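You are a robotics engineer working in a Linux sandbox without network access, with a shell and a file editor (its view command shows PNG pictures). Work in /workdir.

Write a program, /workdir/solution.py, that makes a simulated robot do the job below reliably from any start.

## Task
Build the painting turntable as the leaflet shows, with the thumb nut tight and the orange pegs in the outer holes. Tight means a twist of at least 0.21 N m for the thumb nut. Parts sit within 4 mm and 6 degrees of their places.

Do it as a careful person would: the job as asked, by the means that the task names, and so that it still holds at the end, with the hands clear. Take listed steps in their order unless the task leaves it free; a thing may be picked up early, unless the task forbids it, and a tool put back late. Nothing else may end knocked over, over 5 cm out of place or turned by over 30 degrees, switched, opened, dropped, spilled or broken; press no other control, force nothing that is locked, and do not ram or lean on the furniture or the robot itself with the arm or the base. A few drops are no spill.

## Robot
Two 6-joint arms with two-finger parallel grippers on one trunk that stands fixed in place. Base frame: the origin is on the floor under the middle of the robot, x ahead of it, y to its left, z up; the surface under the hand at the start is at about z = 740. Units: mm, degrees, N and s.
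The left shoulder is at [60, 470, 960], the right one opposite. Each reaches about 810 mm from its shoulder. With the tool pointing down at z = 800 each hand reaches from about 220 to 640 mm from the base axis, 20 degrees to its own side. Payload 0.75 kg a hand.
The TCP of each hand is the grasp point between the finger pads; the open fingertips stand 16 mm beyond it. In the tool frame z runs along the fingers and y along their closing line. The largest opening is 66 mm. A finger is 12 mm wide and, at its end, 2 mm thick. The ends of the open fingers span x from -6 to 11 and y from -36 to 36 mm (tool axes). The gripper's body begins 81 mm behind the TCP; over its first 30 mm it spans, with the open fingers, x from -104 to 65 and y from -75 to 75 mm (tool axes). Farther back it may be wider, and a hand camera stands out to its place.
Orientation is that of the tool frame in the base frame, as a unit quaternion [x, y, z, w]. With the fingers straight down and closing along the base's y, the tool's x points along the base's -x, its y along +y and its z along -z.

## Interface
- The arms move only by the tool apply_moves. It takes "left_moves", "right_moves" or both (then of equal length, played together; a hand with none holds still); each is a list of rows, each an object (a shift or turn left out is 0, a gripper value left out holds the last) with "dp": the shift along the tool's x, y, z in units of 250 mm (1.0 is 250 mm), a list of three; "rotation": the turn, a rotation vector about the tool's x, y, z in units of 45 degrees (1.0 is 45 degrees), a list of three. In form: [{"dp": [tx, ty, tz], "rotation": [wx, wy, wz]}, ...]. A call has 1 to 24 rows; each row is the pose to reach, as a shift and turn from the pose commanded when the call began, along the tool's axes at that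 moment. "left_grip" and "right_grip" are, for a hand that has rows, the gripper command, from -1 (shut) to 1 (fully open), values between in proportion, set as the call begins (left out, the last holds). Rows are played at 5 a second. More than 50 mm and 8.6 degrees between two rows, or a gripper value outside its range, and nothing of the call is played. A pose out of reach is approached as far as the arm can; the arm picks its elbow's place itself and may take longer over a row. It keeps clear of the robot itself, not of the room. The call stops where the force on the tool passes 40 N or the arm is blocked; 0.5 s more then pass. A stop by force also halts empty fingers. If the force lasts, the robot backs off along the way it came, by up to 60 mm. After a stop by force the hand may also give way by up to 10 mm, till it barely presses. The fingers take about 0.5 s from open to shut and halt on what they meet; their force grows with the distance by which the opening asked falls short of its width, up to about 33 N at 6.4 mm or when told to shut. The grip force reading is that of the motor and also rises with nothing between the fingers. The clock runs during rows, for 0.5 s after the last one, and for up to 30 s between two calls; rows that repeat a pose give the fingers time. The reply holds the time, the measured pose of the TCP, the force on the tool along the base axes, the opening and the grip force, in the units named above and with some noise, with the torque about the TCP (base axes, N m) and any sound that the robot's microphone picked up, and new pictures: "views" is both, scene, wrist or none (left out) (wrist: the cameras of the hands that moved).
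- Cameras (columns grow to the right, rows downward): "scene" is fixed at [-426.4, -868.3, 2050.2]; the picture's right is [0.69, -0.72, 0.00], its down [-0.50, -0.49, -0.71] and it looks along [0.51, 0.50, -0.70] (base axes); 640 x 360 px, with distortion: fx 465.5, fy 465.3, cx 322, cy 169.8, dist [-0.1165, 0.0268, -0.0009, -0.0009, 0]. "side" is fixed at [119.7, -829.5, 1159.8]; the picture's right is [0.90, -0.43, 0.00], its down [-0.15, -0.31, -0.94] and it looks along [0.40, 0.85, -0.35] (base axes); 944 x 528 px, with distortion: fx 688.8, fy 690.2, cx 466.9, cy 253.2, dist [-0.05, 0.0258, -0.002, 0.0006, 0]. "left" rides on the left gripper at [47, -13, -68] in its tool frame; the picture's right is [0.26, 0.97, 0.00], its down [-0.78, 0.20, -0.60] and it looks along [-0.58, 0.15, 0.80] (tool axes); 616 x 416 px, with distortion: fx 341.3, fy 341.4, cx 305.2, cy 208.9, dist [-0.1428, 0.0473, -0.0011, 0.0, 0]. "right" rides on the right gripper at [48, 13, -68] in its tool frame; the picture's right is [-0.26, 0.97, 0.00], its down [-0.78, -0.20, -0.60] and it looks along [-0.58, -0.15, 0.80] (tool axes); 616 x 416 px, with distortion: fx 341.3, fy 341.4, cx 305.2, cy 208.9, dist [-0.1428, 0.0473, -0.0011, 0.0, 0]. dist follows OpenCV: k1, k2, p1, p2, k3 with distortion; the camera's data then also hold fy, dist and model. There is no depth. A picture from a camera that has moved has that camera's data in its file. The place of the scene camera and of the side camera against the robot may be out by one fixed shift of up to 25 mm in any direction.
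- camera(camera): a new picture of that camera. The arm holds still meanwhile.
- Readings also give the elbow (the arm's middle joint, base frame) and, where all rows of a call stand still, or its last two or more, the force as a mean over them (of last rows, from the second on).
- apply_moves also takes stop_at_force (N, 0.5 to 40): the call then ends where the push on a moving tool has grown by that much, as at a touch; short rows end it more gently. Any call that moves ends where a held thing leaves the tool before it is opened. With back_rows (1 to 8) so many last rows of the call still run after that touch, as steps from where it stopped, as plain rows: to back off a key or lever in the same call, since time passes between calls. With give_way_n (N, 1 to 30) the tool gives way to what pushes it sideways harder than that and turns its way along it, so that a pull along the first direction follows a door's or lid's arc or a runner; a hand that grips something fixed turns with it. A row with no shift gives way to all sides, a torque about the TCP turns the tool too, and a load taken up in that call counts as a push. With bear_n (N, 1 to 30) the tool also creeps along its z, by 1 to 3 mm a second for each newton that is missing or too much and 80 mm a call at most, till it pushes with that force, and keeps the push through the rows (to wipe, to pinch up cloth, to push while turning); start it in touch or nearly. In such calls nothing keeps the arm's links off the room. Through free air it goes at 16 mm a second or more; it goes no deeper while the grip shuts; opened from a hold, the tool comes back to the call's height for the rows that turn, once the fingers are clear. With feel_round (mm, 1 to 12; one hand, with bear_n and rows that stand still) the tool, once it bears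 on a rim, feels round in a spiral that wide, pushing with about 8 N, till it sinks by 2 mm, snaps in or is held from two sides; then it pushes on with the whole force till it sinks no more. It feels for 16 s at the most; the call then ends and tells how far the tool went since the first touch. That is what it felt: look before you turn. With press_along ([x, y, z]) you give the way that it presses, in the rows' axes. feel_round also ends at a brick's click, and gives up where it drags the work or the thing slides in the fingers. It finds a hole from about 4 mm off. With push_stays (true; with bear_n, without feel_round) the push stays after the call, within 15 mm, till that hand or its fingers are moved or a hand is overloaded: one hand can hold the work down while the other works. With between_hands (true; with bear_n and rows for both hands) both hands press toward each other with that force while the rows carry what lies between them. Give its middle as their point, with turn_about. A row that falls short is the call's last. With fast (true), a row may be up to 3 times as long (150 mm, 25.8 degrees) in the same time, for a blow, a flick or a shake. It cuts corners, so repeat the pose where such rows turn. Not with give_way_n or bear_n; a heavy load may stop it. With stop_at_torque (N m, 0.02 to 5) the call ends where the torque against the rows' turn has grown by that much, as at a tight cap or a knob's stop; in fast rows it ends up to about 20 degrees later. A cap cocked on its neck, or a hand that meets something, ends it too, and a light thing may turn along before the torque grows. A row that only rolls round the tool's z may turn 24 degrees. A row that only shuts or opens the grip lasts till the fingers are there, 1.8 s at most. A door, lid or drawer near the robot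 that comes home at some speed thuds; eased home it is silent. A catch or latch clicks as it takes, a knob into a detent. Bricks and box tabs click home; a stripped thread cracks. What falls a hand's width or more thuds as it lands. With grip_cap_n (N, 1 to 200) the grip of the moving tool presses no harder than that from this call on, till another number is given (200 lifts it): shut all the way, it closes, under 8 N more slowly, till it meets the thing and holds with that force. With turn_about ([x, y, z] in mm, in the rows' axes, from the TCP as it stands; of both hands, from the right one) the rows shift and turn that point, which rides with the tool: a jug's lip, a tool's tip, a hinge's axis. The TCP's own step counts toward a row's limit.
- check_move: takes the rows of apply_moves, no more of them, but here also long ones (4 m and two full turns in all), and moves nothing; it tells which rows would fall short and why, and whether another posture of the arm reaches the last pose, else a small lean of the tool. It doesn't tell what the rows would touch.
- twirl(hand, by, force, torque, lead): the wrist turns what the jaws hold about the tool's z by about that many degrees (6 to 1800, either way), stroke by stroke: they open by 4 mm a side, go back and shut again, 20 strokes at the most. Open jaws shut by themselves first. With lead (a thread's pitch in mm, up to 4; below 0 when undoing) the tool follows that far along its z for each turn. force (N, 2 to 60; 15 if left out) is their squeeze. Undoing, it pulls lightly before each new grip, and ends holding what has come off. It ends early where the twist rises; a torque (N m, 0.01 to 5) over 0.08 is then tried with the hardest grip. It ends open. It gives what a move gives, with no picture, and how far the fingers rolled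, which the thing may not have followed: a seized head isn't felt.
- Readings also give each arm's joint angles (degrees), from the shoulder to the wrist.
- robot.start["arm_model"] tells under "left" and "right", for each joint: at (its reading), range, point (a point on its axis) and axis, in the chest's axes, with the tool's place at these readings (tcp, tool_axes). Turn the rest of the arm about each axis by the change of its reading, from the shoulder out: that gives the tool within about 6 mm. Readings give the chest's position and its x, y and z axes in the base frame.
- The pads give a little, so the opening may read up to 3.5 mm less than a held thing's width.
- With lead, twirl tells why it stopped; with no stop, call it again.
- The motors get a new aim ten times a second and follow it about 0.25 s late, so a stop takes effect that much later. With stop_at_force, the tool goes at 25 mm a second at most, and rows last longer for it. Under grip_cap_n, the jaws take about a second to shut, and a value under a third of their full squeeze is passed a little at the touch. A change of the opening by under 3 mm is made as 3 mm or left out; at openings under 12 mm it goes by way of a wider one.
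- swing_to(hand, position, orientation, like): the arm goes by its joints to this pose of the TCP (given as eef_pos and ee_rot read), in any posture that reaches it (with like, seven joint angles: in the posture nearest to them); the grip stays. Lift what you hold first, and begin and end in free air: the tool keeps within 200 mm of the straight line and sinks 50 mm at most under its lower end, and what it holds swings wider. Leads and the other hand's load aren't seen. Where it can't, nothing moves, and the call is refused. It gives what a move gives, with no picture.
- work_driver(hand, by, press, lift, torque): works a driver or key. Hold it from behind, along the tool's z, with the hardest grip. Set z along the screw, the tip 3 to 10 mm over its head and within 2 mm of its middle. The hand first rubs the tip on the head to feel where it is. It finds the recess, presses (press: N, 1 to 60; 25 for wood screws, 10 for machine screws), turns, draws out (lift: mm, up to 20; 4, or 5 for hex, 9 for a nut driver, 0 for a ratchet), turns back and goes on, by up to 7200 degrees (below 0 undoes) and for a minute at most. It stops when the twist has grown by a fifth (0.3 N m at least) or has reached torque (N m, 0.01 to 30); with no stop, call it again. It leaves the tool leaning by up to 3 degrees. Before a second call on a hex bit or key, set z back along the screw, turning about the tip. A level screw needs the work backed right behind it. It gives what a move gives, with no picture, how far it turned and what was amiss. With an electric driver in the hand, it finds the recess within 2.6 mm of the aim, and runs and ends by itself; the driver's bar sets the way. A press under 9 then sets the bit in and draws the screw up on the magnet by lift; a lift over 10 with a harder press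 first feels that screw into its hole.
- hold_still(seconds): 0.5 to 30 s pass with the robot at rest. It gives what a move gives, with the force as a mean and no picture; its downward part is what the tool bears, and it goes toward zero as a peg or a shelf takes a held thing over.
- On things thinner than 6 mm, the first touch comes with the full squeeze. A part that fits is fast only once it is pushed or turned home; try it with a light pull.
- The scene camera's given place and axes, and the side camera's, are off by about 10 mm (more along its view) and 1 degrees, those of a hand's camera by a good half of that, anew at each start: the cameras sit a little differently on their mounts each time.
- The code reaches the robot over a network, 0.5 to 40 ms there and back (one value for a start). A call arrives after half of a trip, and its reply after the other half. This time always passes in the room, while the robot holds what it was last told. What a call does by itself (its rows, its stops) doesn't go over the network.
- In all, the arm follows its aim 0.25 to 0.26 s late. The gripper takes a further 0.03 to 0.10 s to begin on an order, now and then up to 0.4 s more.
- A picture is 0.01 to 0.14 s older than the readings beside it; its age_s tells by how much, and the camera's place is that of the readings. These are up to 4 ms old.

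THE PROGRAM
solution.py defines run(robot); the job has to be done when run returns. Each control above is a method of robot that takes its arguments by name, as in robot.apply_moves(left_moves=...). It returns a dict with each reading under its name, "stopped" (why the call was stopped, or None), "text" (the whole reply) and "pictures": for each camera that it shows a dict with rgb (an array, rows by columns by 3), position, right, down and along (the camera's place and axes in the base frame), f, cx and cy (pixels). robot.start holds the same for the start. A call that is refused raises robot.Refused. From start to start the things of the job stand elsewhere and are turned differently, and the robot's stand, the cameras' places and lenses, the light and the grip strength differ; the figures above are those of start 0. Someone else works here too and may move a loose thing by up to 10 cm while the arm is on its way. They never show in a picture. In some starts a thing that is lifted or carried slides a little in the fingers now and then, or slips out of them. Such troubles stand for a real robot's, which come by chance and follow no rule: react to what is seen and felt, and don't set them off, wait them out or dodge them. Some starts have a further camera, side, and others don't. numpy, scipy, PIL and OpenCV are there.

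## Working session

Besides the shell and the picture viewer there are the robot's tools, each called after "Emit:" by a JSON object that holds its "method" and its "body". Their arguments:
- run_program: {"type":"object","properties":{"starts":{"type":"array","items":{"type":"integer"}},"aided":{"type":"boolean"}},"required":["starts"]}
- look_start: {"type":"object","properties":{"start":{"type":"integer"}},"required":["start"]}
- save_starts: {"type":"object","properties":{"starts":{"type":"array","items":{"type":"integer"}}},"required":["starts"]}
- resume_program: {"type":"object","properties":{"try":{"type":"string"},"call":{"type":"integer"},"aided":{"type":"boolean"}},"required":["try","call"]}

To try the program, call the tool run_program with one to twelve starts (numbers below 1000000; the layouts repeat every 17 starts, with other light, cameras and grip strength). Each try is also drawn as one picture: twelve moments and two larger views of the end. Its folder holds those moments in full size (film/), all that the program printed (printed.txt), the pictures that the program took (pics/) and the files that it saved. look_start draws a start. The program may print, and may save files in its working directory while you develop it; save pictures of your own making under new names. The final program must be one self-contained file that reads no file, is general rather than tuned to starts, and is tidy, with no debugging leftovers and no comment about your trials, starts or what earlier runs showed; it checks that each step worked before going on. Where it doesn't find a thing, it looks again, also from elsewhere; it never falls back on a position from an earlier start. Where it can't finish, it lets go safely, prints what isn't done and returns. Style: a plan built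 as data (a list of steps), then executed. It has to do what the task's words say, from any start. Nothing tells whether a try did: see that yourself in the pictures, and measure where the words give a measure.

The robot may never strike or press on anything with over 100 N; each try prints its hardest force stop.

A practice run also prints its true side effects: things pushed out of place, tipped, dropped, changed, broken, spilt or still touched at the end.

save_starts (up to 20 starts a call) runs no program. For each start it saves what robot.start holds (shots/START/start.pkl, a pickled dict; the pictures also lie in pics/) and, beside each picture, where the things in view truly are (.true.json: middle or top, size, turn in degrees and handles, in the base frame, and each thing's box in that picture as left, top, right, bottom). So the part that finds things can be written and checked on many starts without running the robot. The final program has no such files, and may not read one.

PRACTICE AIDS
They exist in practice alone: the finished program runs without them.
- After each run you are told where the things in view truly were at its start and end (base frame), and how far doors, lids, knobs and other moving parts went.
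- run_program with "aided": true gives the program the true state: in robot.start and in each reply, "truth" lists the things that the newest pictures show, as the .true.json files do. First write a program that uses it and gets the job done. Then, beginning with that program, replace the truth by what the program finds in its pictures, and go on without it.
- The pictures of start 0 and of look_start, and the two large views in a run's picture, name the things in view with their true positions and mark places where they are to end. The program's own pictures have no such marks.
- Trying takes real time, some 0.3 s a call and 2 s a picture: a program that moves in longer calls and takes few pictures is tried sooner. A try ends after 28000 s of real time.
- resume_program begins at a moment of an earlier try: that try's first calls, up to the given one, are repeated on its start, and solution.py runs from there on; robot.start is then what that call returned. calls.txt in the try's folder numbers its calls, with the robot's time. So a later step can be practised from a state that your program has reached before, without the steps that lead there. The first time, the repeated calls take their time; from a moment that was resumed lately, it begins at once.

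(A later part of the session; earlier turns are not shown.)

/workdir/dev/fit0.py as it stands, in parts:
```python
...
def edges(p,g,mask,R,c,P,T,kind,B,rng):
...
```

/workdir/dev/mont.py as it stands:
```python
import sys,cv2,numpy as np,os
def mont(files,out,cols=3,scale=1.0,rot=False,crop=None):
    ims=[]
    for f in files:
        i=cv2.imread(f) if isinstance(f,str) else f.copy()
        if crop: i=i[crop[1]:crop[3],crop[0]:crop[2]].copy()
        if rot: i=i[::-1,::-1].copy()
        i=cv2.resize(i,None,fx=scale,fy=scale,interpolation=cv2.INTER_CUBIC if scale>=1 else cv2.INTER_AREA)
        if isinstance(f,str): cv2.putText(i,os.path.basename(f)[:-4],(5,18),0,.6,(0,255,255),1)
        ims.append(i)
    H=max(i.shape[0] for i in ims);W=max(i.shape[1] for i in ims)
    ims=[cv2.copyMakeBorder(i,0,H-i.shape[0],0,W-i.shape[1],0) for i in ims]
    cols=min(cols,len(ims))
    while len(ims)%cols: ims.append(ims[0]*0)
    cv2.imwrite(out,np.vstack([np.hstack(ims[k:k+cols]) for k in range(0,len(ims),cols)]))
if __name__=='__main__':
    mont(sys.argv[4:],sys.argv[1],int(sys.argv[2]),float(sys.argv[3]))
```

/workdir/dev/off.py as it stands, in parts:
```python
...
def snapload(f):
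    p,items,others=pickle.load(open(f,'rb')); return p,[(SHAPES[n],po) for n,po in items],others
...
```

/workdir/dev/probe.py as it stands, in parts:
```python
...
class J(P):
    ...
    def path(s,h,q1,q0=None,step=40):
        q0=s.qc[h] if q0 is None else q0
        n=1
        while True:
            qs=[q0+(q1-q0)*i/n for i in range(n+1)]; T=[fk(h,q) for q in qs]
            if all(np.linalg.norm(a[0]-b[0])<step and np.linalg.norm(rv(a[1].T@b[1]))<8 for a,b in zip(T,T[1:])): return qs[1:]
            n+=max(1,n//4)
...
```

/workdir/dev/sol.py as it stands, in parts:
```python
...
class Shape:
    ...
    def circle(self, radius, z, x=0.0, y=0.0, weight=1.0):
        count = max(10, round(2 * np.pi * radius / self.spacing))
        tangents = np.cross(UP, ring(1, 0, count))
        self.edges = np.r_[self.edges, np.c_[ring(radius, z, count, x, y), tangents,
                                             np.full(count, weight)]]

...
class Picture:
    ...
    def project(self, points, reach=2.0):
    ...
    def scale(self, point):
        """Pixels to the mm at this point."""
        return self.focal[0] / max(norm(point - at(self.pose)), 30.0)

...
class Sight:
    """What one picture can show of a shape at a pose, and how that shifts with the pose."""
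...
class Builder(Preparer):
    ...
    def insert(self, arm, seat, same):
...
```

View /workdir/runs/043_start5/film.png

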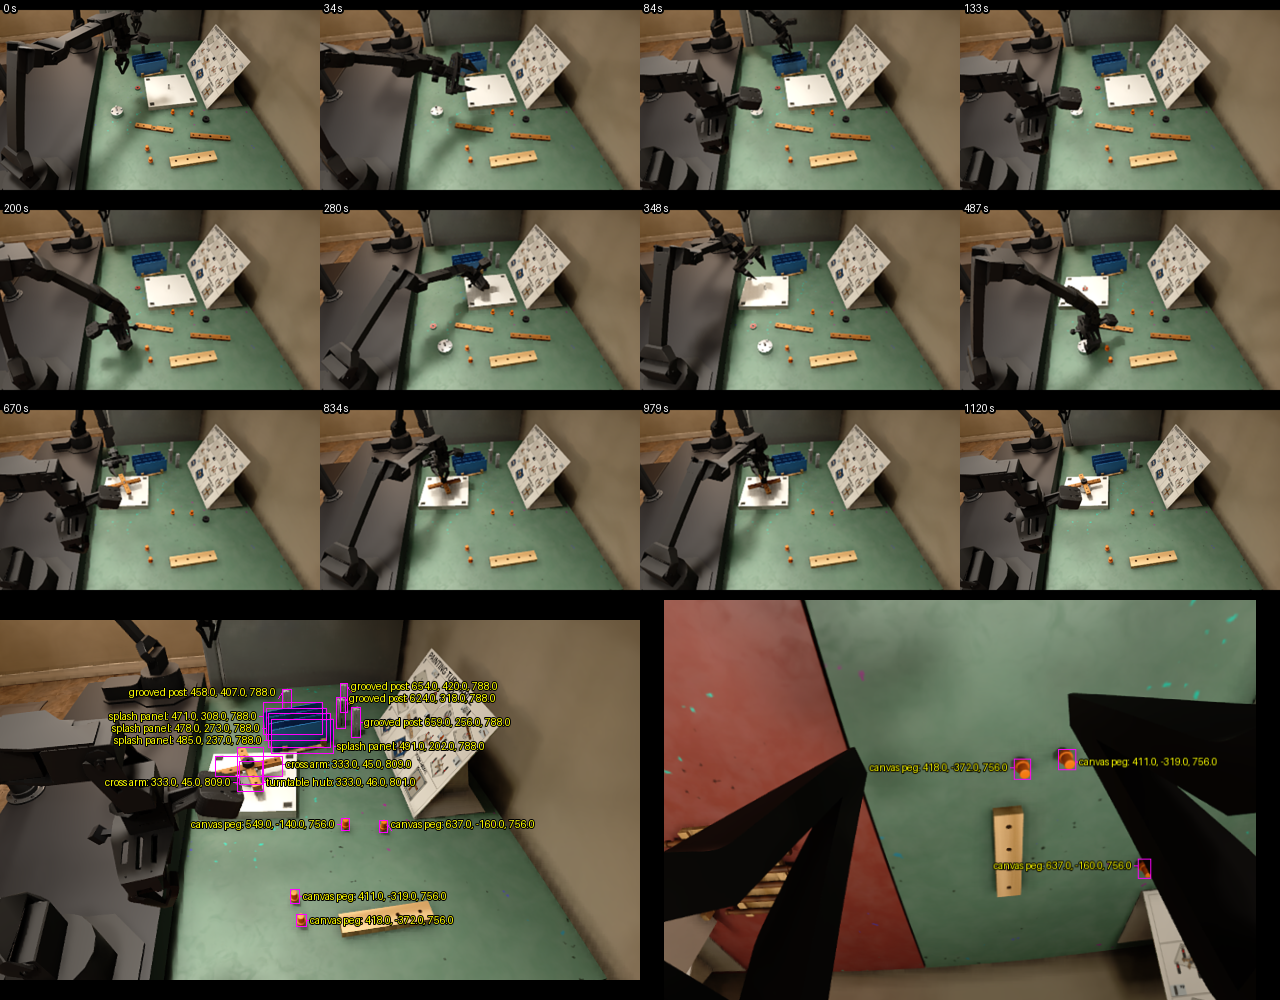

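```bash
cd /workdir && grep -v '      \. \|travel\| lag \|^  File\|^    ' runs/043_start0/log.txt | sed -n '/step 9 /,$p' | cut -c1-200 | head -150
```

```text
 290 === step 9 hold the cross wall 360 cpu 102
 293   cross [(328.1 47.9 776.1 y99.2 l0.2) m0.87 s0.94 t1.00] spin -0.46
 300   holds 21.10 [ -37.9    27.64  135.25 -122.51   46.38  -16.81]
 300 === step 10 start the thumb nut wall 373 cpu 104
 300   grasp thumb nut (639.5 -172.8 739.9 y2.0 l0.0) tool (634.8 -175.7 761.4 y-148.0 l156.0) cost 6.79 opening 53
 303   see thumb nut [(642.2 -172.7 740.7 y1.8 l0.0) m0.63 s1.00 t0.90] moved [2.8 0.  0.7]
 309   see thumb nut [(642.1 -172.6 740.5 y2.0 l0.0) m0.63 s1.00 t0.92] moved [-0.1  0.1 -0.2]
 312   shut 30.00 32.60 error [-0.32 -0.22 -0.67 -0.01 -0.2  -0.08]
 316   load thumb nut [(642.3 -171.3 779.6 y1.9 l0.4) m0.44 s0.69 t0.92] change [ 0.3  -0.12  0.03  0.12  0.19 -0.03] or 0.53 [-2.1 -0.5  2.1  0.2  3.9  0.1] width 30.00
 325   see thumb nut [(371.6 -249.3 740.6 y89.7 l0.0) m0.77 s1.00 t0.77] moved [1.6 0.7 0.6]
 325   grasp thumb nut (371.6 -249.3 740.6 y89.7 l0.0) tool (371.6 -249.3 760.4 y-150.3 l180.0) cost 10.29 opening 53
 328   see thumb nut [(372.2 -250.0 740.5 y89.4 l0.0) m0.86 s1.00 t0.82] moved [ 0.6 -0.6 -0.1]
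 331   see thumb nut [(372.3 -250.0 740.6 y89.5 l0.0) m0.76 s1.00 t0.81] moved [0.1 0.  0.1]
 334   shut 30.00 33.10 error [ 0.17 -0.2   0.38 -0.09  0.09 -0.02]
 338   load thumb nut [(370.0 -250.4 779.9 y89.5 l0.2) m0.57 s0.69 t0.90] change [-0.54 -0.06 -0.68  0.08 -0.11  0.  ] or 0.56 [-0.6 -0.1 -0.6  0.1 -0.2  0. ] width 30.00
 341   cross [(327.8 47.0 776.6 y99.4 l0.1) m0.75 s0.60 t1.00] spin 0.20
 341   host joined [(327.8 47.0 776.6 y99.4 l0.1) m0.76 s0.60 t1.00] change [-0.27 -0.59  0.1  -0.08  0.08 -0.  ]
 341   load thumb nut [(325.7 44.4 835.6 y-110.2 l1.2) m0.62 s0.69 t0.88] change [-0.14 -0.05  0.12 -0.03  0.05 -0.03] or 0.63 [-0.8 -0.1  1.  -0.  -1.5  0. ] width 30.00
 345   nut rests [-0.03  0.7   8.59]
 347   nut pulled 3.60 [-1.2 -4.  -9.7]
 352   cross [(328.4 46.9 776.6 y101.4 l0.0) m0.28 s0.60 t1.00] spin 1.96
 352   host joined [(327.8 47.2 776.2 y99.4 l0.0) m0.28 s0.60 t1.00] change [-0.31 -0.36 -0.31 -0.03  0.01  0.03]
 352   load thumb nut [(324.8 45.6 836.8 y-110.6 l2.2) m0.69 s0.70 t0.88] change [-0.24 -0.01  0.94 -0.11  2.67  0.02] or 0.68 [-0.4 -0.   1.2 -0.1  2.5  0. ] width 30.00
 358   nut rests [ 0.39 -1.36 12.05]
 360   nut pulled 0.17 [ 8.  13.  -4.1]
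 364 === step 11 tighten the thumb nut wall 559 cpu 125
 374   stroke 180.00 [0.14 0.09 0.13 0.11 0.08 0.08] 30.00 [-4.3 -2.3  0.8]
 388   stroke 180.00 [0.1  0.1  0.09 0.09 0.07 0.11] 30.00 [-4.7 -3.  -1. ]
 402   stroke 180.00 [0.09 0.06 0.09 0.07 0.06 0.08] 30.10 [-4.4 -2.7  1.1]
 416   stroke 180.00 [0.09 0.06 0.07 0.09 0.08 0.09] 30.10 [-5.  -2.5  2.2]
 430   stroke 180.00 [0.09 0.06 0.08 0.08 0.08 0.08] 30.10 [-4.1 -2.8  2.2]
 444   stroke 180.00 [0.12 0.1  0.11 0.11 0.06 0.11] 30.00 [-5.1 -2.6  2.2]
 458   stroke 180.00 [0.1  0.11 0.09 0.08 0.12 0.09] 30.00 [-4.7 -2.3  1.5]
 472   stroke 180.00 [0.12 0.06 0.07 0.08 0.08 0.12] 30.00 [-4.5 -2.3  2. ]
 486   stroke 180.00 [0.09 0.09 0.09 0.08 0.06 0.09] 30.10 [-4.4 -2.5  2. ]
 500   stroke 180.00 [0.1  0.1  0.09 0.07 0.09 0.1 ] 30.10 [-4.6 -2.1  2.2]
 534   stroke 180.00 [0.08 0.14 0.08 0.1  0.1  0.11 0.09 0.1  0.09 0.09 0.1  0.1  0.07 0.1  0.12 0.12 0.1  0.11 0.11 0.09 0.09 0.08 0.1  0.11 0.11 0.15] 30.00 [-5.7 -2.1  2.8]
 554 !! stopped in row 1 (right hand): the held thing left the tool; the commanded pose is now the measured one
 554 TROUBLE tighten the thumb nut the right arm was stopped Traceback (most recent call last):
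sol.Trouble: the right arm was stopped

 563 !! stopped in row 4 (right hand): the held thing left the tool; the commanded pose is now the measured one
 563 TROUBLE tighten the thumb nut the right arm was stopped Traceback (most recent call last):
sol.Trouble: the right arm was stopped

 572   stroke 35.00 [0.58 0.5 ] 30.20 [-5.7  2.2 -2.1]
 576 === step 12 let go of the cross wall 939 cpu 136
 580 === step 13 fit peg 1 wall 941 cpu 136
 580 TROUBLE fit peg 1 there is no free way for the left hand Traceback (most recent call last):
sol.Trouble: there is no free way for the left hand

 584 TROUBLE fit peg 1 there is no free way for the left hand Traceback (most recent call last):
sol.Trouble: there is no free way for the left hand

 594   cross [(331.0 47.9 776.3 y98.3 l0.2) m0.67 s0.94 t1.00] spin -1.09
 594   grasp peg (412.5 -378.0 740.4 y-0.0 l0.0) tool (419.7 -376.1 776.4 y-165.0 l156.0) cost 7.26 opening 35
 597   see peg [(413.6 -377.6 739.9 y-0.0 l0.0) m0.86 s1.00 t0.56] moved [ 1.1  0.5 -0.5]
 600   see peg [(413.7 -377.4 738.8 y0.0 l0.0) m0.85 s1.00 t0.58] moved [ 0.1  0.2 -1.1]
 603   shut 11.60 33.30 error [ 0.04 -0.34 -0.3   0.01 -0.05  0.01]
 607   load peg [(411.4 -376.8 776.8 y-0.2 l0.1) m0.69 s0.62 t0.59] change [-0.07 -0.28 -0.28 -0.07 -0.27 -0.03] or 0.78 [-0.7 -0.2  1.1  0.1  0.6  0. ] width 11.60
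 610   cross [(330.9 47.9 776.4 y98.5 l0.5) m0.93 s0.24 t1.00] spin 0.21
 610   host joined [(327.6 47.4 776.4 y98.3 l0.0) m0.66 s0.23 t1.00] change [-0.3  -0.22 -0.04  0.01 -0.02 -0.22]
 610   load peg [(321.2 118.6 841.7 y-142.0 l2.1) m0.76 s0.55 t0.62] change [-0.15  0.09 -0.47 -0.01  1.37 -0.01] or 0.76 [-0.2  0.1 -0.5 -0.   1.3 -0. ] width 11.60
 615   above [[0.3, 0.7, 16.7]]
 618   load peg [(318.5 121.6 810.0 y-141.4 l1.0) m0.77 s0.54 t0.69] change [-0.13  0.01  0.18 -0.03  0.01 -0.01] or 0.76 [-0.1  0.   0.2 -0.  -0.1 -0. ] width 11.60
 618   entered to 5.59 of 10.00 (-2.9 -1.6 5.6 y0.4 l1.0) [ 0.23 -0.42  7.69]
 622   cross [(331.3 47.4 776.3 y99.4 l0.5) m0.88 s0.22 t1.00] spin 0.84
 622   host joined [(327.7 46.9 776.6 y99.1 l0.0) m0.62 s0.21 t1.00] change [-0.13 -0.66  0.1  -0.01 -0.   -0.26]
 622   load peg [(315.9 120.9 831.0 y-141.2 l0.5) m0.71 s0.54 t0.71] change [-0.02 -0.01  0.04  0.09  0.19  0.04] or 0.52 [ 0.4 -0.   0.3 -0.1 -2.6 -0. ] width 11.60
 624   above [[0.1, 0.2, 16.3]]
 626   load peg [(316.7 120.8 810.2 y-140.9 l0.4) m0.75 s0.54 t0.75] change [-0.01  0.03 -0.   -0.03 -0.12 -0.01] or 0.60 [ 0.4  0.1  0.3 -0.1 -2.9 -0. ] width 11.60
 626   entered to 5.62 of 10.00 (-2.1 -1.1 5.6 y-0.0 l0.4) [0.99 1.29 6.05]
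 630   cross [(331.4 47.4 776.4 y100.1 l0.5) m0.90 s0.22 t1.00] spin 0.72
 630   host joined [(328.1 46.9 776.7 y99.8 l0.0) m0.63 s0.22 t1.00] change [ 0.27 -0.67  0.15 -0.02 -0.01 -0.27]
 630   load peg [(315.5 120.8 833.1 y-140.9 l0.3) m0.66 s0.54 t0.67] change [ 0.04 -0.04 -0.04  0.05  0.07  0.02] or 0.51 [ 0.4 -0.1  0.3 -0.1 -3.  -0. ] width 11.60
 635   above [[0.3, -0.1, 16.1]]
 637   load peg [(316.7 118.0 810.4 y-140.1 l0.3) m0.84 s0.50 t0.74] change [-0.03  0.09  0.01  0.03 -0.    0.01] or 0.67 [ 0.3  0.1  0.5  0.  -3.   0. ] width 11.60
 637   entered to 5.75 of 10.00 (-1.4 -0.5 5.8 y0.1 l0.3) [0.13 0.18 6.62]
 641   cross [(331.1 47.4 776.8 y100.6 l0.4) m0.82 s0.24 t1.00] spin 0.50
 641   host joined [(328.5 46.9 776.6 y100.4 l0.0) m0.61 s0.23 t1.00] change [ 0.67 -0.68  0.14 -0.01  0.01 -0.21]
 641   load peg [(315.7 118.3 834.6 y-140.0 l0.3) m0.69 s0.54 t0.72] change [ 0.04 -0.09 -0.04  0.04 -0.07  0.02] or 0.63 [ 0.7 -0.  -0.3 -0.  -2.9 -0. ] width 11.60
 643   above [[0.0, 0.0, 16.4]]
 645   load peg [(317.0 119.0 806.4 y-139.6 l0.1) m0.68 s0.51 t0.63] change [-0.04  0.04  0.11  0.    0.19 -0.  ] or 0.46 [ 0.2  0.1  0.5 -0.  -1.9 -0. ] width 11.60
 645   entered to 1.77 of 10.00 (-0.5 0.2 1.8 y0.0 l0.1) [0.88 1.04 2.08]
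 650   load peg [(320.4 121.3 799.3 y-139.6 l0.5) m0.76 s0.53 t0.72] change [-0.12 -0.03  0.25  0.02 -0.37  0.01] or 0.57 [ 0.2  0.   0.6 -0.  -2.8 -0. ] width 11.60
 650   lowered to -5.34 aim -13.23 (-4.6 0.7 -5.3 y0.0 l0.5) [-0.63 -2.83  7.86]
 656 fitted peg [(316.3 118.2 804.3 y100.6 l0.9) m0.39 s0.95 t0.91] off [-0.4 -1.3 -0.2  0.6  0.7 -0. ]
 659 fitted peg [(317.7 119.1 804.9 y100.6 l1.4) m0.59 s1.00 t0.51] off [ 0.2 -2.9  0.4  1.4 -0.2  0. ]
 659 === step 14 fit peg 2 wall 1044 cpu 156
 662   cross [(331.2 47.5 777.1 y98.9 l0.2) m0.70 s0.94 t1.00] spin -1.71
 662   grasp peg (536.2 -422.2 747.2 y0.0 l0.0) tool (538.5 -421.6 783.5 y-165.0 l180.0) cost 4.39 opening 35
 665   see peg [(538.1 -421.7 746.9 y0.0 l0.0) m0.74 s0.79 t0.95] moved [ 1.9  0.5 -0.3]
 669   see peg [(538.3 -421.6 746.3 y0.0 l0.0) m0.74 s0.79 t0.95] moved [ 0.2  0.1 -0.6]
 672   shut 11.50 33.20 error [ 0.66 -0.81 -0.01 -0.11 -0.13  0.07]
 676   load peg [(536.4 -420.7 782.5 y-0.1 l1.0) m0.82 s0.48 t0.75] change [-0.54 -0.32  0.19 -0.08 -1.57 -0.  ] or 0.62 [  4.    0.1  -1.9  -0.2 -20.5  -0. ] width 11.50
 679   cross [(330.9 48.8 777.0 y98.8 l0.4) m0.54 s0.59 t1.00] spin -0.06
 679   host joined [(328.7 48.3 776.4 y98.8 l0.0) m0.34 s0.60 t1.00] change [ 0.6   0.65 -0.07 -0.01  0.03  0.  ]
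 679   load peg [(261.6 36.4 839.0 y53.3 l2.1) m0.77 s0.49 t0.88] change [-0.22  0.09  0.98  0.04 -0.42  0.  ] or 0.79 [-1.5 -0.2  3.5  0.   2.6  0. ] width 11.50
 682   above [[-0.1, -0.1, 15.9]]
 684   load peg [(256.7 37.8 808.3 y53.6 l0.4) m0.79 s0.49 t0.93] change [-0.17  0.02  0.31 -0.1   0.1  -0.  ] or 0.81 [-0.6 -0.1  1.2 -0.   1.3  0. ] width 11.50
 684   entered to 3.82 of 10.00 (0.8 0.9 3.8 y-0.2 l0.4) [1.17 2.84 6.93]
 687   load peg [(256.7 38.4 808.7 y53.6 l0.7) m0.72 s0.49 t0.88] change [ 0.06  0.03 -0.07  0.03 -0.23  0.  ] or 0.79 [-0.9 -0.2  1.6  0.   2.2  0. ] width 11.50
 687   lowered to 4.23 aim -3.18 (1.3 1.2 4.2 y-0.2 l0.7) [0.75 2.17 3.45]
 692   cross [(330.9 49.4 776.7 y99.8 l0.1) m0.50 s0.52 t1.00] spin 1.01
 692   host joined [(328.0 47.7 777.3 y98.3 l0.3) m0.38 s0.54 t1.00] change [-0.24  0.53  0.67  0.28 -0.05 -0.49]
 692   load peg [(256.5 35.5 831.9 y53.6 l0.4) m0.72 s0.49 t0.87] change [-0.03 -0.04  0.06  0.04  0.16  0.  ] or 0.65 [  4.1   0.2   0.5   0.3 -17.4   0.1] width 11.50
 694   above [[0.3, 0.3, 16.3]]
 696   load peg [(256.5 38.5 808.1 y54.0 l0.3) m0.73 s0.49 t0.88] change [-0.09 -0.03  0.12  0.    0.2   0.  ] or 0.81 [-0.8 -0.2  1.4 -0.   2.2  0. ] width 11.50
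 696   entered to 3.63 of 10.00 (1.2 0.8 3.6 y0.2 l0.3) [1.51 3.77 7.63]
 699   load peg [(256.6 39.9 807.8 y54.0 l0.4) m0.74 s0.49 t0.85] change [-0.13 -0.02  0.21 -0.07  0.24 -0.  ] or 0.76 [-0.7 -0.1  1.2 -0.   1.6  0. ] width 11.50
 699   lowered to 3.36 aim -3.37 (2.3 1.5 3.4 y0.2 l0.4) [3.5  7.58 5.75]
 704   cross [(330.9 49.1 777.1 y100.9 l0.4) m0.48 s0.54 t1.00] spin 2.09
 704   host joined [(328.1 47.6 776.4 y99.0 l0.1) m0.30 s0.56 t1.00] change [ 0.04 -0.21 -0.1  -0.08 -0.03  0.17]
 704   load peg [(255.7 36.4 831.9 y54.0 l0.7) m0.76 s0.49 t0.80] change [-0.05 -0.04  0.12  0.1   0.14  0.  ] or 0.75 [-0.6 -0.2  1.2  0.1  1.7  0. ] width 11.50
 706   above [[0.3, 0.1, 16.1]]
 708   load peg [(257.3 36.9 808.2 y53.8 l0.1) m0.78 s0.49 t0.84] change [-0.04  0.02  0.07 -0.02  0.11 -0.  ] or 0.77 [-0.8 -0.2  1.4  0.   1.8  0. ] width 11.50
 708   entered to 3.74 of 10.00 (1.3 0.7 3.7 y0.0 l0.1) [0.67 1.41 3.98]
 711   load peg [(257.0 39.0 807.3 y53.9 l0.5) m0.81 s0.49 t0.83] change [-0.02 -0.01  0.03  0.    0.03 -0.  ] or 0.68 [  4.9   0.2  -1.3  -0.1 -17.7   0. ] width 11.50
 711   lowered to 2.84 aim -3.26 (2.8 2.1 2.8 y0.1 l0.5) [ 0.11  1.53 11.28]
 716   cross [(331.2 48.8 777.1 y100.8 l0.2) m0.50 s0.55 t1.00] spin 1.95
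 716   host joined [(327.8 47.4 777.6 y98.5 l0.3) m0.38 s0.56 t1.00] change [-0.44  0.04  0.98  0.27 -0.11 -0.31]
 716   load peg [(256.4 36.5 831.7 y53.8 l0.3) m0.78 s0.49 t0.79] change [-0.11 -0.06  0.18  0.07  0.31  0.  ] or 0.82 [-0.6 -0.2  1.   0.   1.4  0. ] width 11.50
 719   above [[0.3, -0.1, 16.2]]
 721   load peg [(256.8 38.0 807.6 y53.8 l0.1) m0.75 s0.49 t0.86] change [ 0.    0.01  0.02  0.01  0.19 -0.  ] or 0.52 [  5.6   0.4  -0.6  -0.  -21.5   0.1] width 11.50
 721   entered to 3.13 of 10.00 (-0.4 1.0 3.1 y-0.0 l0.1) [-0.9  -3.6   4.61]
 724   load peg [(256.6 40.8 807.6 y53.8 l0.4) m0.78 s0.49 t0.84] change [-0.15 -0.03  0.23 -0.01  0.26  0.  ] or 0.82 [-0.6 -0.1  1.   0.   1.3  0. ] width 11.50
 724   lowered to 3.11 aim -3.87 (1.8 2.8 3.1 y-0.0 l0.4) [2.67 5.47 4.57]
 729   cross [(331.0 49.0 776.0 y100.8 l0.0) m0.36 s0.55 t1.00] spin 2.03
 729   host joined [(327.9 47.5 776.7 y99.0 l0.0) m0.33 s0.55 t1.00] change [-0.16 -0.28  0.18  0.01 -0.02  0.15]
 729   load peg [(255.6 38.0 832.3 y53.7 l0.7) m0.76 s0.49 t0.78] change [-0.01 -0.03  0.04  0.04 -0.04  0.  ] or 0.76 [ 0.2  0.  -0.4  0.  -0.8 -0. ] width 11.50
 734   above [[0.4, -0.5, 16.1]]
 736   load peg [(255.4 36.8 807.6 y53.9 l0.0) m0.80 s0.49 t0.82] change [-0.09  0.    0.13 -0.03  0.27 -0.  ] or 0.79 [-0.6 -0.1  1.  -0.   1.4  0. ] width 11.50
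 736   entered to 3.10 of 10.00 (0.4 0.3 3.1 y0.1 l0.0) [0.83 1.88 3.01]
 739   load peg [(255.2 39.0 807.5 y53.7 l0.5) m0.85 s0.49 t0.86] change [-0.03  0.01  0.04 -0.    0.09 -0.  ] or 0.87 [-0.5 -0.1  0.9  0.1  1.2  0. ] width 11.50
 739   lowered to 2.97 aim -3.90 (2.1 1.7 3.0 y-0.1 l0.5) [2.56 6.64 5.32]
 744   cross [(330.8 48.7 776.9 y100.4 l0.4) m0.47 s0.53 t1.00] spin 1.60
 744   host joined [(328.6 47.7 777.3 y98.6 l0.2) m0.39 s0.53 t1.00] change [ 0.39  0.16  0.72  0.23 -0.07 -0.19]
 744   load peg [(254.1 36.8 832.0 y53.6 l0.6) m0.80 s0.49 t0.77] change [-0.03 -0.03  0.05 -0.01 -0.05  0.  ] or 0.79 [ 0.3  0.1 -0.5 -0.  -1.  -0. ] width 11.50
 746   above [[0.3, 0.2, 15.7]]
 748   load peg [(258.5 35.8 806.9 y53.7 l0.5) m0.78 s0.49 t0.85] change [-0.12 -0.03  0.17  0.01  0.5   0.  ] or 0.81 [-0.4 -0.1  0.8  0.   1.2  0. ] width 11.50
 748   entered to 2.44 of 10.00 (0.1 0.1 2.4 y-0.1 l0.5) [ 0.07 -1.2   2.26]
 753   load peg [(260.9 37.0 799.4 y53.5 l1.4) m0.65 s0.50 t0.83] change [ 0.32  0.02 -0.46  0.14 -0.59  0.  ] or 0.61 [-0.8 -0.2  1.3  0.   1.9  0. ] width 11.50
 753   lowered to -5.05 aim -12.56 (2.5 -1.1 -5.1 y-0.3 l1.4) [2.75 5.03 1.57]
 759 fitted peg [(259.6 34.0 804.0 y-171.2 l1.4) m0.27 s0.89 t0.93] off [-2.1  3.  -0.5  0.9  1.1  0. ]
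 761 fitted peg [(259.1 35.1 804.7 y-171.2 l2.1) m0.62 s1.00 t0.21] off [-1.9  1.8  0.2 -1.7 -1.2 -0. ]
 761 === step 15 fit peg 3 wall 1179 cpu 172
 764   cross [(331.3 48.0 776.1 y102.3 l0.2) m0.71 s0.89 t1.00] spin 3.50
 764   grasp peg (577.7 -128.6 740.2 y0.0 l0.0) tool (575.0 -130.2 778.1 y-150.0 l156.0) cost 6.91 opening 35
 767   see peg [(581.6 -127.7 739.8 y0.0 l0.0) m0.74 s1.00 t0.90] moved [ 4.   0.9 -0.4]
 771   see peg [(581.4 -127.9 740.0 y0.0 l0.0) m0.75 s1.00 t0.93] moved [-0.2 -0.1  0.2]
```

```bash
cd /workdir && grep -v '      \. \|travel\| lag \|  base \|drag ' runs/043_start20/log.txt | sed -n '/step 2 /,$p' | cut -c1-200 | grep -v '  load\|  see'| head -80; grep 'step' runs/043_start5/log.txt
```

```text
  68 === step 2 clear the way of the base wall 109 cpu 39
  68 way (328.0 5.0 768.6 y-7.0 l0.0)
  68 === step 3 draw the base nearer wall 109 cpu 39
  68 hold (554.7 -38.3 791.0 y-164.0 l152.0)
  74   shut 9.60
 120 dragged (329.6 3.4 768.6 y-7.6 l0.0)
 124 === step 4 measure the base wall 146 cpu 43
 134 calibrated right (335.1 3.7 768.3 y-3.3 l0.0) [-1.24  0.13 -0.32  1.08  2.87  2.53] [1.91 0.57 1.   0.59 0.7  0.46 0.47 0.73 0.54 0.7  0.88 0.77 0.81 0.85 1.5  0.56 0.63 0.58 0.62 0.88 0.51]
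 145 calibrated left (335.3 3.8 768.2 y-3.3 l0.0) [-1.19  0.21 -0.19  1.12 -1.81 -0.78] [1.9  0.59 0.99 0.56 0.68 0.48 0.5  0.75 0.59 0.68 1.34 0.62 0.72 0.9  1.37 0.54 0.75 0.52 0.63 0.94 0.53 0.4  0
 145 === step 5 fit the bearing wall 183 cpu 58
 146   grasp bearing (375.4 -473.6 740.6 y0.0 l0.0) tool (380.5 -473.6 758.1 y-180.0 l168.0) cost 7.98 opening 52
 156   shut 28.70 28.20 error [-0.09 -0.46 -0.48  0.15 -0.18 -0.  ]
 162   host joined [(335.3 4.0 768.2 y-3.4 l0.1) m0.99 s0.17 t1.00] change [-0.05  0.17 -0.03  0.01 -0.06 -0.1 ]
 167   above [[-0.4, -0.2, 35.4]]
 169   entered to 21.63 of 29.00 (0.2 -0.1 21.6 y-0.1 l0.1) [1.19 1.52 1.42]
 176   lowered to -0.13 aim -7.34 (0.1 0.2 -0.1 y-0.1 l0.1) [-1.26 -3.96 13.03]
 182 fitted bearing [(335.3 4.1 767.9 y-3.3 l0.5) m0.91 s0.94 t0.91] off [-0.   0.2 -0.3 -0.   0.5  0. ]
 182 === step 6 fit the hub wall 236 cpu 78
 182   grasp hub (532.2 -254.1 739.3 y-7.1 l0.0) tool (533.1 -251.9 765.1 y-112.1 l180.0) cost 3.47 opening 66
 191   shut 56.80 28.20 error [ 0.98 -0.29  0.9   0.19 -0.09 -0.34]
 197   host joined [(334.9 4.2 768.3 y-3.3 l0.0) m1.00 s0.20 t1.00] change [-0.37  0.31  0.05  0.01 -0.01  0.02]
 200   above [[0.3, -0.2, 26.6]]
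 202   entered to 12.86 of 20.00 (-0.3 0.5 12.9 y0.1 l0.4) [0.86 1.61 0.57]
 208   lowered to -0.70 aim -7.07 (0.2 1.2 -0.7 y-0.1 l0.8) [ 0.04 -1.01 12.25]
 214 fitted hub [(335.3 5.5 775.9 y108.3 l0.3) m0.83 s1.00 t0.51] off [ 1.6 -0.5 -1.3 -0.2  0.2 -0.4]
 214 === step 7 fit the lower cross arm wall 271 cpu 85
 217   cross [(335.8 4.1 776.4 y109.3 l0.0) m0.73 s1.00 t1.00] spin 0.60
 217   grasp cross arm (548.3 -322.8 738.7 y177.8 l0.0) tool (516.7 -321.5 757.0 y177.8 l180.0) cost 7.14 opening 44
 226   shut 20.80 28.10 error [-0.03  0.25  0.45 -0.06 -0.05  0.29]
 232   host joined [(334.7 4.5 768.3 y-3.3 l0.0) m1.00 s0.16 t1.00] change [-0.62  0.63  0.1   0.04  0.01 -0.04]
 234   above [[0.2, -0.3, 28.3]]
 236   entered to 14.32 of 22.00 (-0.4 0.4 14.3 y0.2 l0.2) [0.6  0.61 1.83]
 242   lowered to 0.05 aim -6.34 (-0.6 0.5 0.1 y0.3 l0.7) [-0.84 -2.75 12.3 ]
 248 fitted cross arm [(335.2 4.0 803.9 y109.8 l1.0) m0.94 s0.84 t0.69] off [ 0.2  0.   0.7 -1.  -0.1  0.5]
 248 === step 8 fit the upper cross arm wall 305 cpu 90
 252   cross [(335.4 4.3 776.9 y109.6 l0.1) m0.82 s1.00 t1.00] spin 0.25
 252   grasp cross arm (603.8 -376.2 751.2 y177.3 l180.0) tool (572.2 -374.8 757.5 y177.3 l180.0) cost 7.64 opening 34
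 261   shut 21.10 27.90 error [-1.27  0.41 -0.39  0.14 -0.4  -0.04]
 267   cross [(335.8 5.5 777.0 y109.6 l0.1) m0.92 s0.08 t1.00] spin 0.03
 267   host joined [(335.6 5.0 777.5 y109.5 l0.1) m0.96 s0.08 t1.00] change [ 0.27  1.1   0.26  0.05  0.02 -0.08]
 270   above [[-0.4, -0.1, 22.1]]
 272   entered to 9.99 of 16.00 (0.8 -0.5 -10.0 y0.9 l4.0) [0.29 1.1  1.47]
 278   lowered to -0.11 aim -9.01 (-0.7 0.4 0.1 y0.7 l1.2) [-4.64 -8.03 12.7 ]
 284 fitted cross arm [(335.8 5.3 815.6 y-161.3 l179.6) m0.93 s0.80 t0.27] off [-1.   1.2 -0.3 -0.4 -0.1  0.9]
 284 === step 9 hold the cross wall 347 cpu 97
 287   cross [(336.0 4.5 777.0 y108.6 l0.1) m0.87 s0.97 t1.00] spin -0.95
 292 TROUBLE hold the cross a place is out of the reach of the left arm Traceback (most recent call last):
  File "/workdir/dev/sol.py", line 2039, in carry_out
    action(self, *details)
    ~~~~~~^^^^^^^^^^^^^^^^
  File "/workdir/dev/sol.py", line 1927, in hold_cross
    arm.peck(tool, 16)
    ~~~~~~~~^^^^^^^^^^
  File "/workdir/dev/sol.py", line 258, in peck
    path = [self.needed(lifted(pose, height)) for height in heights]
            ~~~~~~~~~~~^^^^^^^^^^^^^^^^^^^^^^
  File "/workdir/dev/sol.py", line 236, in needed
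    raise Trouble('a place is out of the reach of the %s arm' % self.side)
sol.Trouble: a place is out of the reach of the left arm

 301   cross [(335.9 4.3 776.8 y108.6 l0.2) m0.86 s0.97 t1.00] spin 0.00
 306 TROUBLE hold the cross a place is out of the reach of the left arm Traceback (most recent call last):
  File "/workdir/dev/sol.py", line 2039, in carry_out
    action(self, *details)
    ~~~~~~^^^^^^^^^^^^^^^^
  File "/workdir/dev/sol.py", line 1927, in hold_cross
    arm.peck(tool, 16)
    ~~~~~~~~^^^^^^^^^^
  File "/workdir/dev/sol.py", line 258, in peck
    path = [self.needed(lifted(pose, height)) for height in heights]
            ~~~~~~~~~~~^^^^^^^^^^^^^^^^^^^^^^
  File "/workdir/dev/sol.py", line 236, in needed
    raise Trouble('a place is out of the reach of the %s arm' % self.side)
sol.Trouble: a place is out of the reach of the left arm

 315   cross [(335.2 4.5 776.8 y108.6 l0.1) m0.87 s0.97 t1.00] spin 0.01
 320 TROUBLE hold the cross a place is out of the reach of the left arm Traceback (most recent call last):
  File "/workdir/dev/sol.py", line 2039, in carry_out
    action(self, *details)
    ~~~~~~^^^^^^^^^^^^^^^^
   0 === step 0 calibrate the hands wall 0 cpu 1
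  41 === step 1 find the parts wall 65 cpu 21
  68 === step 2 clear the way of the base wall 114 cpu 38
 114 === step 3 draw the base nearer wall 173 cpu 53
 172 === step 4 measure the base wall 206 cpu 56
 193 === step 5 fit the bearing wall 242 cpu 69
 230 === step 6 fit the hub wall 300 cpu 92
 263 === step 7 fit the lower cross arm wall 338 cpu 101
 299 === step 8 fit the upper cross arm wall 376 cpu 107
 335 === step 9 hold the cross wall 419 cpu 114
 346 === step 10 start the thumb nut wall 432 cpu 116
 410 === step 11 tighten the thumb nut wall 632 cpu 137
 581 === step 12 let go of the cross wall 995 cpu 147
 585 === step 13 fit peg 1 wall 998 cpu 147
```

```bash
cd /workdir && ls runs/043_start5/snaps | grep -i 'nut\|host' | tr '\n' ' '; python3 dev/mont.py tmp/m.png 2 0.6 runs/043_start5/snaps/0359_load_thumb_nut.jpg runs/043_start5/snaps/0385_load_thumb_nut.jpg runs/043_start5/snaps/0385_host.jpg runs/043_start5/snaps/0398_load_thumb_nut.jpg runs/043_start0/snaps/0610_load_peg.jpg runs/043_start0/snaps/0650_load_peg.jpg; sed -n '/step 10 /,/step 11 /p' runs/043_start5/log.txt | tail -32 | cut -c1-200
```

```text
0210_host.jpg 0210_host.pkl 0246_host.jpg 0246_host.pkl 0283_host.jpg 0283_host.pkl 0318_host.jpg 0318_host.pkl 0349_see_thumb_nut.jpg 0349_see_thumb_nut.pkl 0352_see_thumb_nut.jpg 0352_see_thumb_nut.pkl 0359_load_thumb_nut.jpg 0359_load_thumb_nut.pkl 0369_see_thumb_nut.jpg 0369_see_thumb_nut.pkl 0372_see_thumb_nut.jpg 0372_see_thumb_nut.pkl 0375_see_thumb_nut.jpg 0375_see_thumb_nut.pkl 0382_load_thumb_nut.jpg 0382_load_thumb_nut.pkl 0385_host.jpg 0385_host.pkl 0385_load_thumb_nut.jpg 0385_load_thumb_nut.pkl 0398_host.jpg 0398_host.pkl 0398_load_thumb_nut.jpg 0398_load_thumb_nut.pkl  385   host joined [(332.1 45.6 778.1 y105.1 l0.1) m0.60 s0.60 t1.00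] change [ 0.12 -0.36  0.89 -0.03 -0.05  0.  ]
 385   load thumb nut [(333.2 43.4 831.3 y104.6 l1.6) m0.63 s0.70 t0.92] change [-0.17 -0.04  0.19  0.01 -0.75 -0.01] or 0.64 [-0.7 -0.1  0.9  0.  -2.   0. ] width 29.90
 386       . r z851.6 e [ 3.6 -1.8 -5.1] r [-0.8 -0.5 -0.5] dq [-0.08  0.98 -0.91 -0.84  0.41  0.45] tr [ 0.1  0.3  1.3  0.4 -1.2 -0.1] F [1. 2. 1.]  
 387       . r z851.6 e [ 0.6 -0.8 -2.7] r [-0.2  0.3 -0. ] dq [-0.17  0.39 -0.25  0.21  0.17 -0.18] tr [ 0.3  0.   1.5  0.1 -1.3  0.1] F [2. 3. 1.]  
 388       . r z851.6 e [-1.3 -0.7 -3.7] r [-0.2  0.2  0.1] dq [ 0.05  0.03  0.65  0.11 -0.42 -0.06] tr [ 0.2  0.2  0.7  0.1 -0.8  0.1] F [2. 3. 1.]  
 389       . r z851.6 e [ 0.4 -0.6 -2.2] r [-0.3 -0.1  0.2] dq [ 0.03  0.18  0.07 -0.25 -0.09 -0.17] tr [ 0.2 -0.   1.   0.4 -0.9  0.3] F [2. 4. 0.]  
 390       . r z851.6 e [1.  0.9 6.1] r [ 0.3 -0.2  0.1] dq [-0.04 -0.26 -0.65 -0.03  0.53 -0.17] tr [ 0.2  0.4  1.7  0.2 -1.5  0.3] F [0. 1. 2.]  
 391       . r z840.6 e [1.2 1.8 5.5] r [ 0.5 -0.4  0.1] dq [ 0.04 -0.28 -0.5  -0.17  0.18 -0.03] tr [ 0.1  0.6  2.3  0.4 -2.2  0.2] F [ 1.  2. 14.] hold 
 391   nut rests [ 1.21  1.8  10.47]
 393       . r z846.2 e [ 2.5  5.2 13.4] r [ 1.6 -0.8 -0.3] dq [ 0.02 -0.76 -1.04  0.02  0.07  0.32] tr [-0.1 -1.7  1.   0.1 -1.3 -0.1] F [ 1.  3. -2.] hold [ 0.  0. 10.]
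 393   nut pulled 13.42 [ 1.4  3.  -2.4]
 394       . r z846.2 e [ 2.2  5.3 13.8] r [ 1.7 -0.8 -0.3] dq [ 0.02 -0.97 -0.71  0.09 -0.15  0.33] tr [-0.1 -0.2  1.5  0.1 -1.1 -0.1] F [2. 3. 0.] hold 
 395       . r z868.1 e [0.5 1.4 3.5] r [ 0.2  0.  -0.1] dq [-0.03  0.28 -1.2   0.13  0.73  0.02] tr [-0.  -1.5  2.   0.1 -1.7  0.2] F [-2. -2. -2.] hold 
 396       . r z880.1 e [0.2 0.6 0.7] r [ 0.1  0.  -0.1] dq [-0.01  0.13 -0.39  0.06  0.16  0.12] tr [-0.  -1.3  1.1  0.2 -1.2  0.1] F [-1. -0. -3.]  
 396   travel right 0 3.00 17.00
 397   lag right [ 0.9 -1.6  0.9]
 398   cross [(332.2 45.7 778.2 y105.1 l0.2) m0.70 s0.61 t1.00] spin -0.04
 398   host joined [(332.2 45.7 778.1 y105.1 l0.1) m0.71 s0.61 t1.00] change [ 0.25 -0.26  0.92 -0.13  0.   -0.01]
 398   load thumb nut [(332.1 45.4 843.4 y104.7 l0.8) m0.33 s0.68 t0.95] change [ 0.58  0.04  0.1   0.11 -0.48 -0.02] or 0.62 [-0.8 -0.2  4.9  0.   0.8  0.1] width 29.90
 399       . r z856.6 e [0.2 0.3 1.9] r [ 0.  -0.2 -0.3] dq [ 0.07 -0.07 -0.23 -0.22  0.18  0.4 ] tr [ 0.1  0.2  1.6  0.4 -1.4 -0.2] F [1. 1. 1.]  
 400       . r z856.6 e [-0.6  0.2 -1.6] r [-0.   0.1  0. ] dq [ 0.03  0.1   0.1   0.07 -0.14  0.  ] tr [ 0.1  0.1  1.5  0.3 -1.3 -0.2] F [2. 2. 1.]  
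 401       . r z856.6 e [ 1.3 -0.   1.9] r [0.2 0.2 0. ] dq [-0.22  0.11 -0.58  0.29  0.39 -0.27] tr [ 0.3  0.1  2.1  0.1 -1.7  0.1] F [1. 1. 2.]  
 402       . r z856.6 e [-0.7  0.4  0.4] r [-0.2 -0.  -0.1] dq [ 0.13  0.33 -0.73 -0.15  0.6   0.21] tr [ 0.1 -0.2  2.5  0.3 -2.1 -0.2] F [1. 2. 1.]  
 403       . r z856.6 e [-0.2 -1.8 -6.8] r [-0.5  0.1 -0.1] dq [-0.    0.15  1.   -0.18 -0.7   0.11] tr [ 0.2 -0.2  1.1  0.4 -1.1 -0.2] F [4. 7. 5.]  
 404       . r z845.6 e [-0.1 -0.9  4.2] r [-0.3  0.1 -0.1] dq [-0.01 -0.07 -0.68 -0.05  1.    0.1 ] tr [ 0.2 -0.1  1.8  0.3 -1.6 -0.2] F [2. 2. 4.] hold 
 404   nut rests [-0.1  -0.91  9.24]
 406       . r z846.3 e [0.6 0.5 2.4] r [ 0.1 -0.1  0. ] dq [-0.02  0.01 -0.48 -0.03  0.31 -0.03] tr [ 0.2 -1.4  0.9  0.4 -1.6 -0.1] F [ 3.  6. -1.] hold [ 0.  0. 10.]
 406   nut pulled 2.39 [ 3.4  6.4 -0.6]
 407       . r z846.3 e [0.7 0.4 0.3] r [ 0.2 -0.1  0.1] dq [-0.06 -0.15  0.24  0.03 -0.34 -0.17] tr [ 0.2  0.1  1.   0.3 -0.9  0. ] F [4. 7. 7.] hold 
 409       . r z857.3 e [0.5 2.1 5.1] r [ 0.5 -0.1  0.2] dq [-0.    0.12 -1.21  0.16  0.64 -0.17] tr [ 0.2 -1.6  2.4  0.2 -1.9 -0. ] F [5. 9. 0.] hold 
 410       . r z873.3 e [0.1 1.3 1.8] r [0.2 0.1 0.1] dq [-0.03  0.42 -1.17  0.22  0.62 -0.15] tr [ 0.2 -1.9  2.4  0.1 -1.9 -0. ] F [ 0.  0. -3.]  
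 410 === step 11 tighten the thumb nut wall 632 cpu 137
```

View /workdir/tmp/m.png

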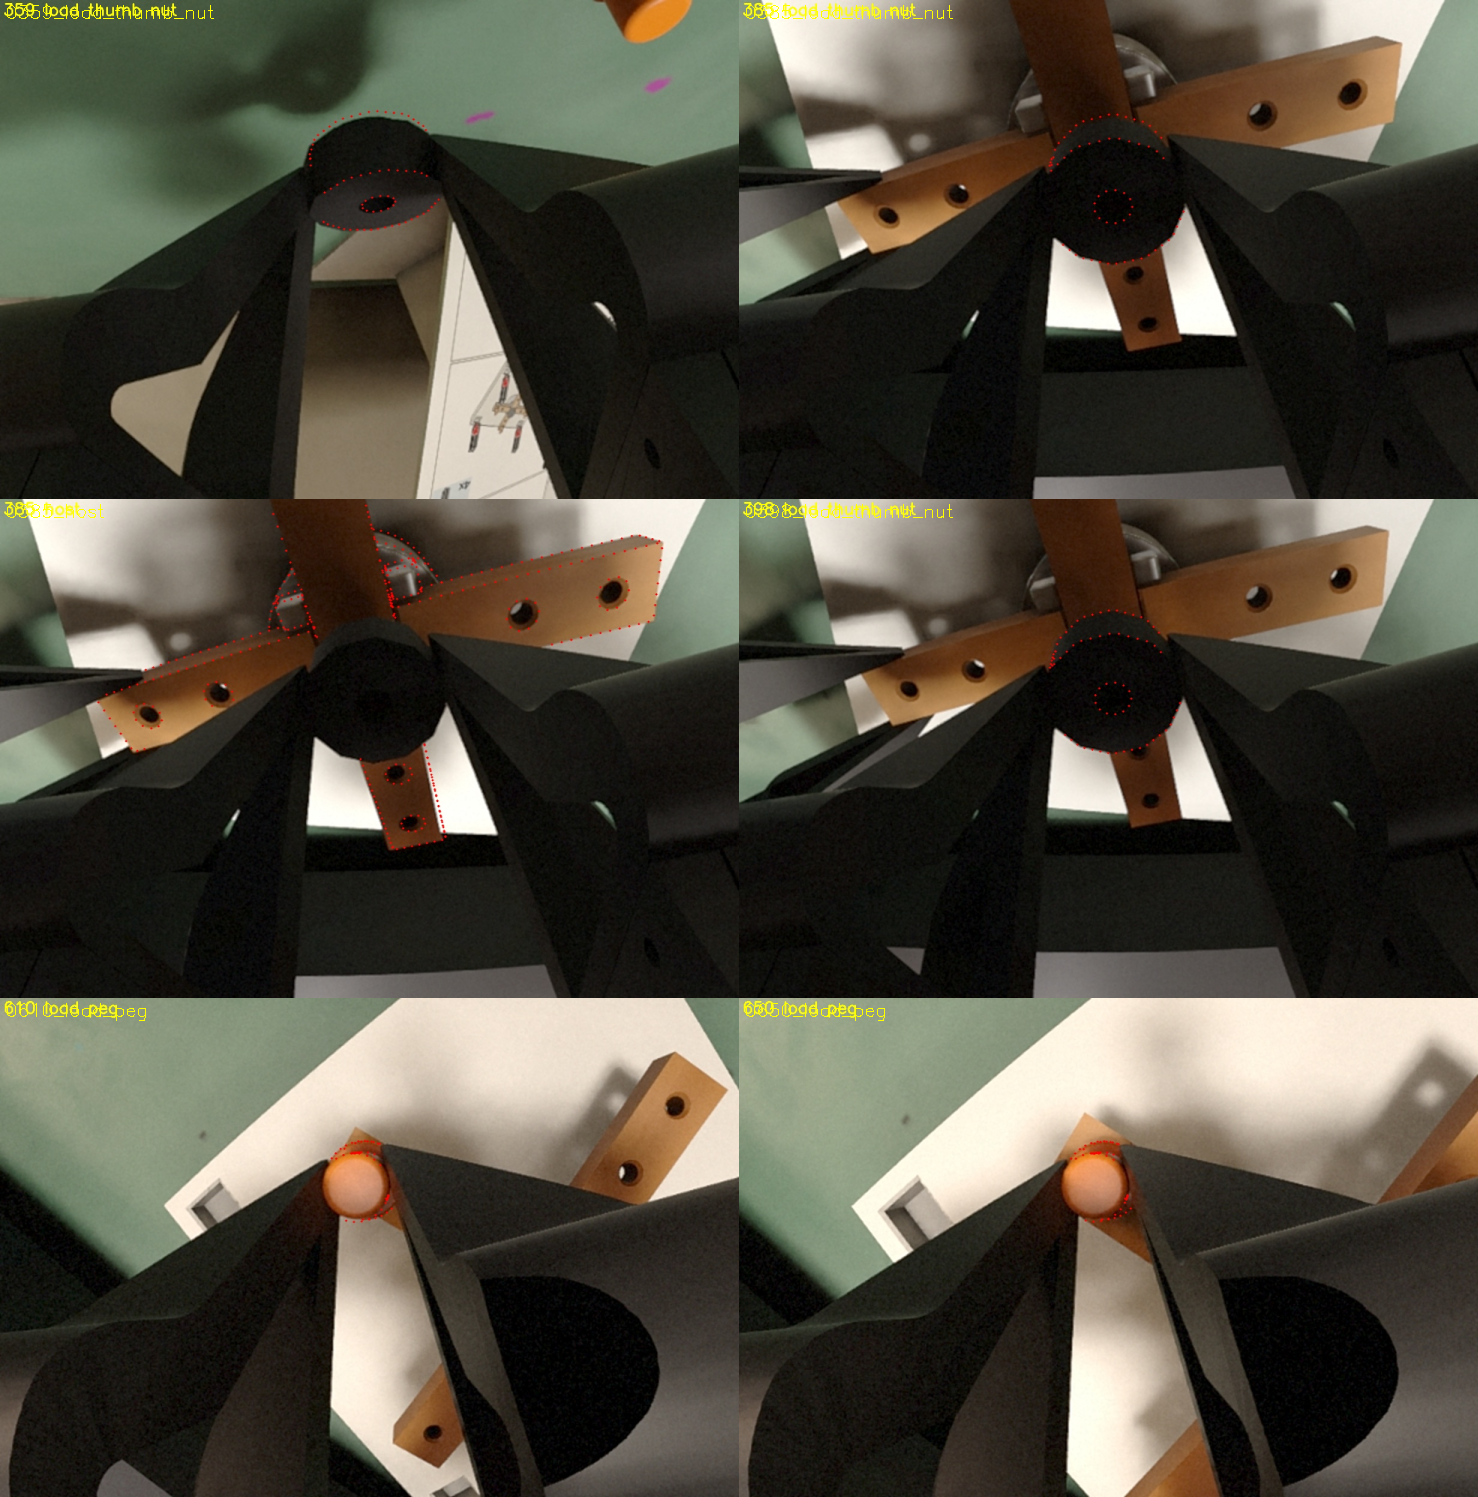

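```bash
cd /workdir && cat dev/off.py && python3 - <<'E'
import sys; sys.path.insert(0,'/workdir/dev')
from off import *
import glob
ims=[]
for f in ['043_start5/snaps/0349_see_thumb_nut','043_start5/snaps/0352_see_thumb_nut','043_start5/snaps/0359_load_thumb_nut','043_start5/snaps/0369_see_thumb_nut','043_start0/snaps/0303_see_thumb_nut','043_start0/snaps/0309_see_thumb_nut','043_start0/snaps/0316_load_thumb_nut','043_start0/snaps/0325_see_thumb_nut']:
    p,items,others=snapload('/workdir/runs/'+f+'.pkl')
    sh,po=items[0]
    c=p.project(put(po,[[0,0,8]]))[0]
    r=int(26*p.scale(at(po)))
    im=(255*np.clip(p.rgb[...,::-1]/120.,0,1)**.6).astype('u1')
    s=400/(2*r)
    M=np.array([[s,0,200-c[0]*s],[0,s,200-c[1]*s]])
    o=cv2.warpAffine(im,M,(400,400),flags=cv2.INTER_CUBIC)
    si=Sight(p,NUT,po)
    for u in p.project(put(po,si.edges[:,:3])):
        v=M@np.r_[u,1]; cv2.circle(o,(int(v[0]),int(v[1])),1,(0,0,255),-1)
    ims.append(o)
cv2.imwrite('/workdir/tmp/m.png',np.vstack([np.hstack(ims[:4]),np.hstack(ims[4:])]))
E
```

```text
import os
os.environ.setdefault('OMP_NUM_THREADS','1'); os.environ.setdefault('OPENBLAS_NUM_THREADS','1')
import sys; sys.path.insert(0,'/workdir/dev')
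from dbg import *
import runner,sol
sol.LOG[0]=None
def state(f): return runner.load(f,None)
def snapload(f):
    p,items,others=pickle.load(open(f,'rb')); return p,[(SHAPES[n],po) for n,po in items],others
def rect(p,pose,half=(20,20),s=15,grid=5,g=.5):
    xs=(np.arange(2*half[0]*s)+.5)/s-half[0]; ys=half[1]-(np.arange(2*half[1]*s)+.5)/s
    pts=np.dstack(np.meshgrid(xs,ys,[0.])); u=p.project(put(pose,pts)).astype('f4')
    im=cv2.remap(bgr(p,g),u[...,0],u[...,1],cv2.INTER_CUBIC)
    for x in np.arange(-200,200,grid):
        for y in np.arange(-200,200,grid):
            c=(int((x+half[0])*s),int((half[1]-y)*s))
            cv2.circle(im,c,2 if (x or y) else 4,(0,255,255) if (x%10 or y%10) else (255,0,255),-1)
    return im
```

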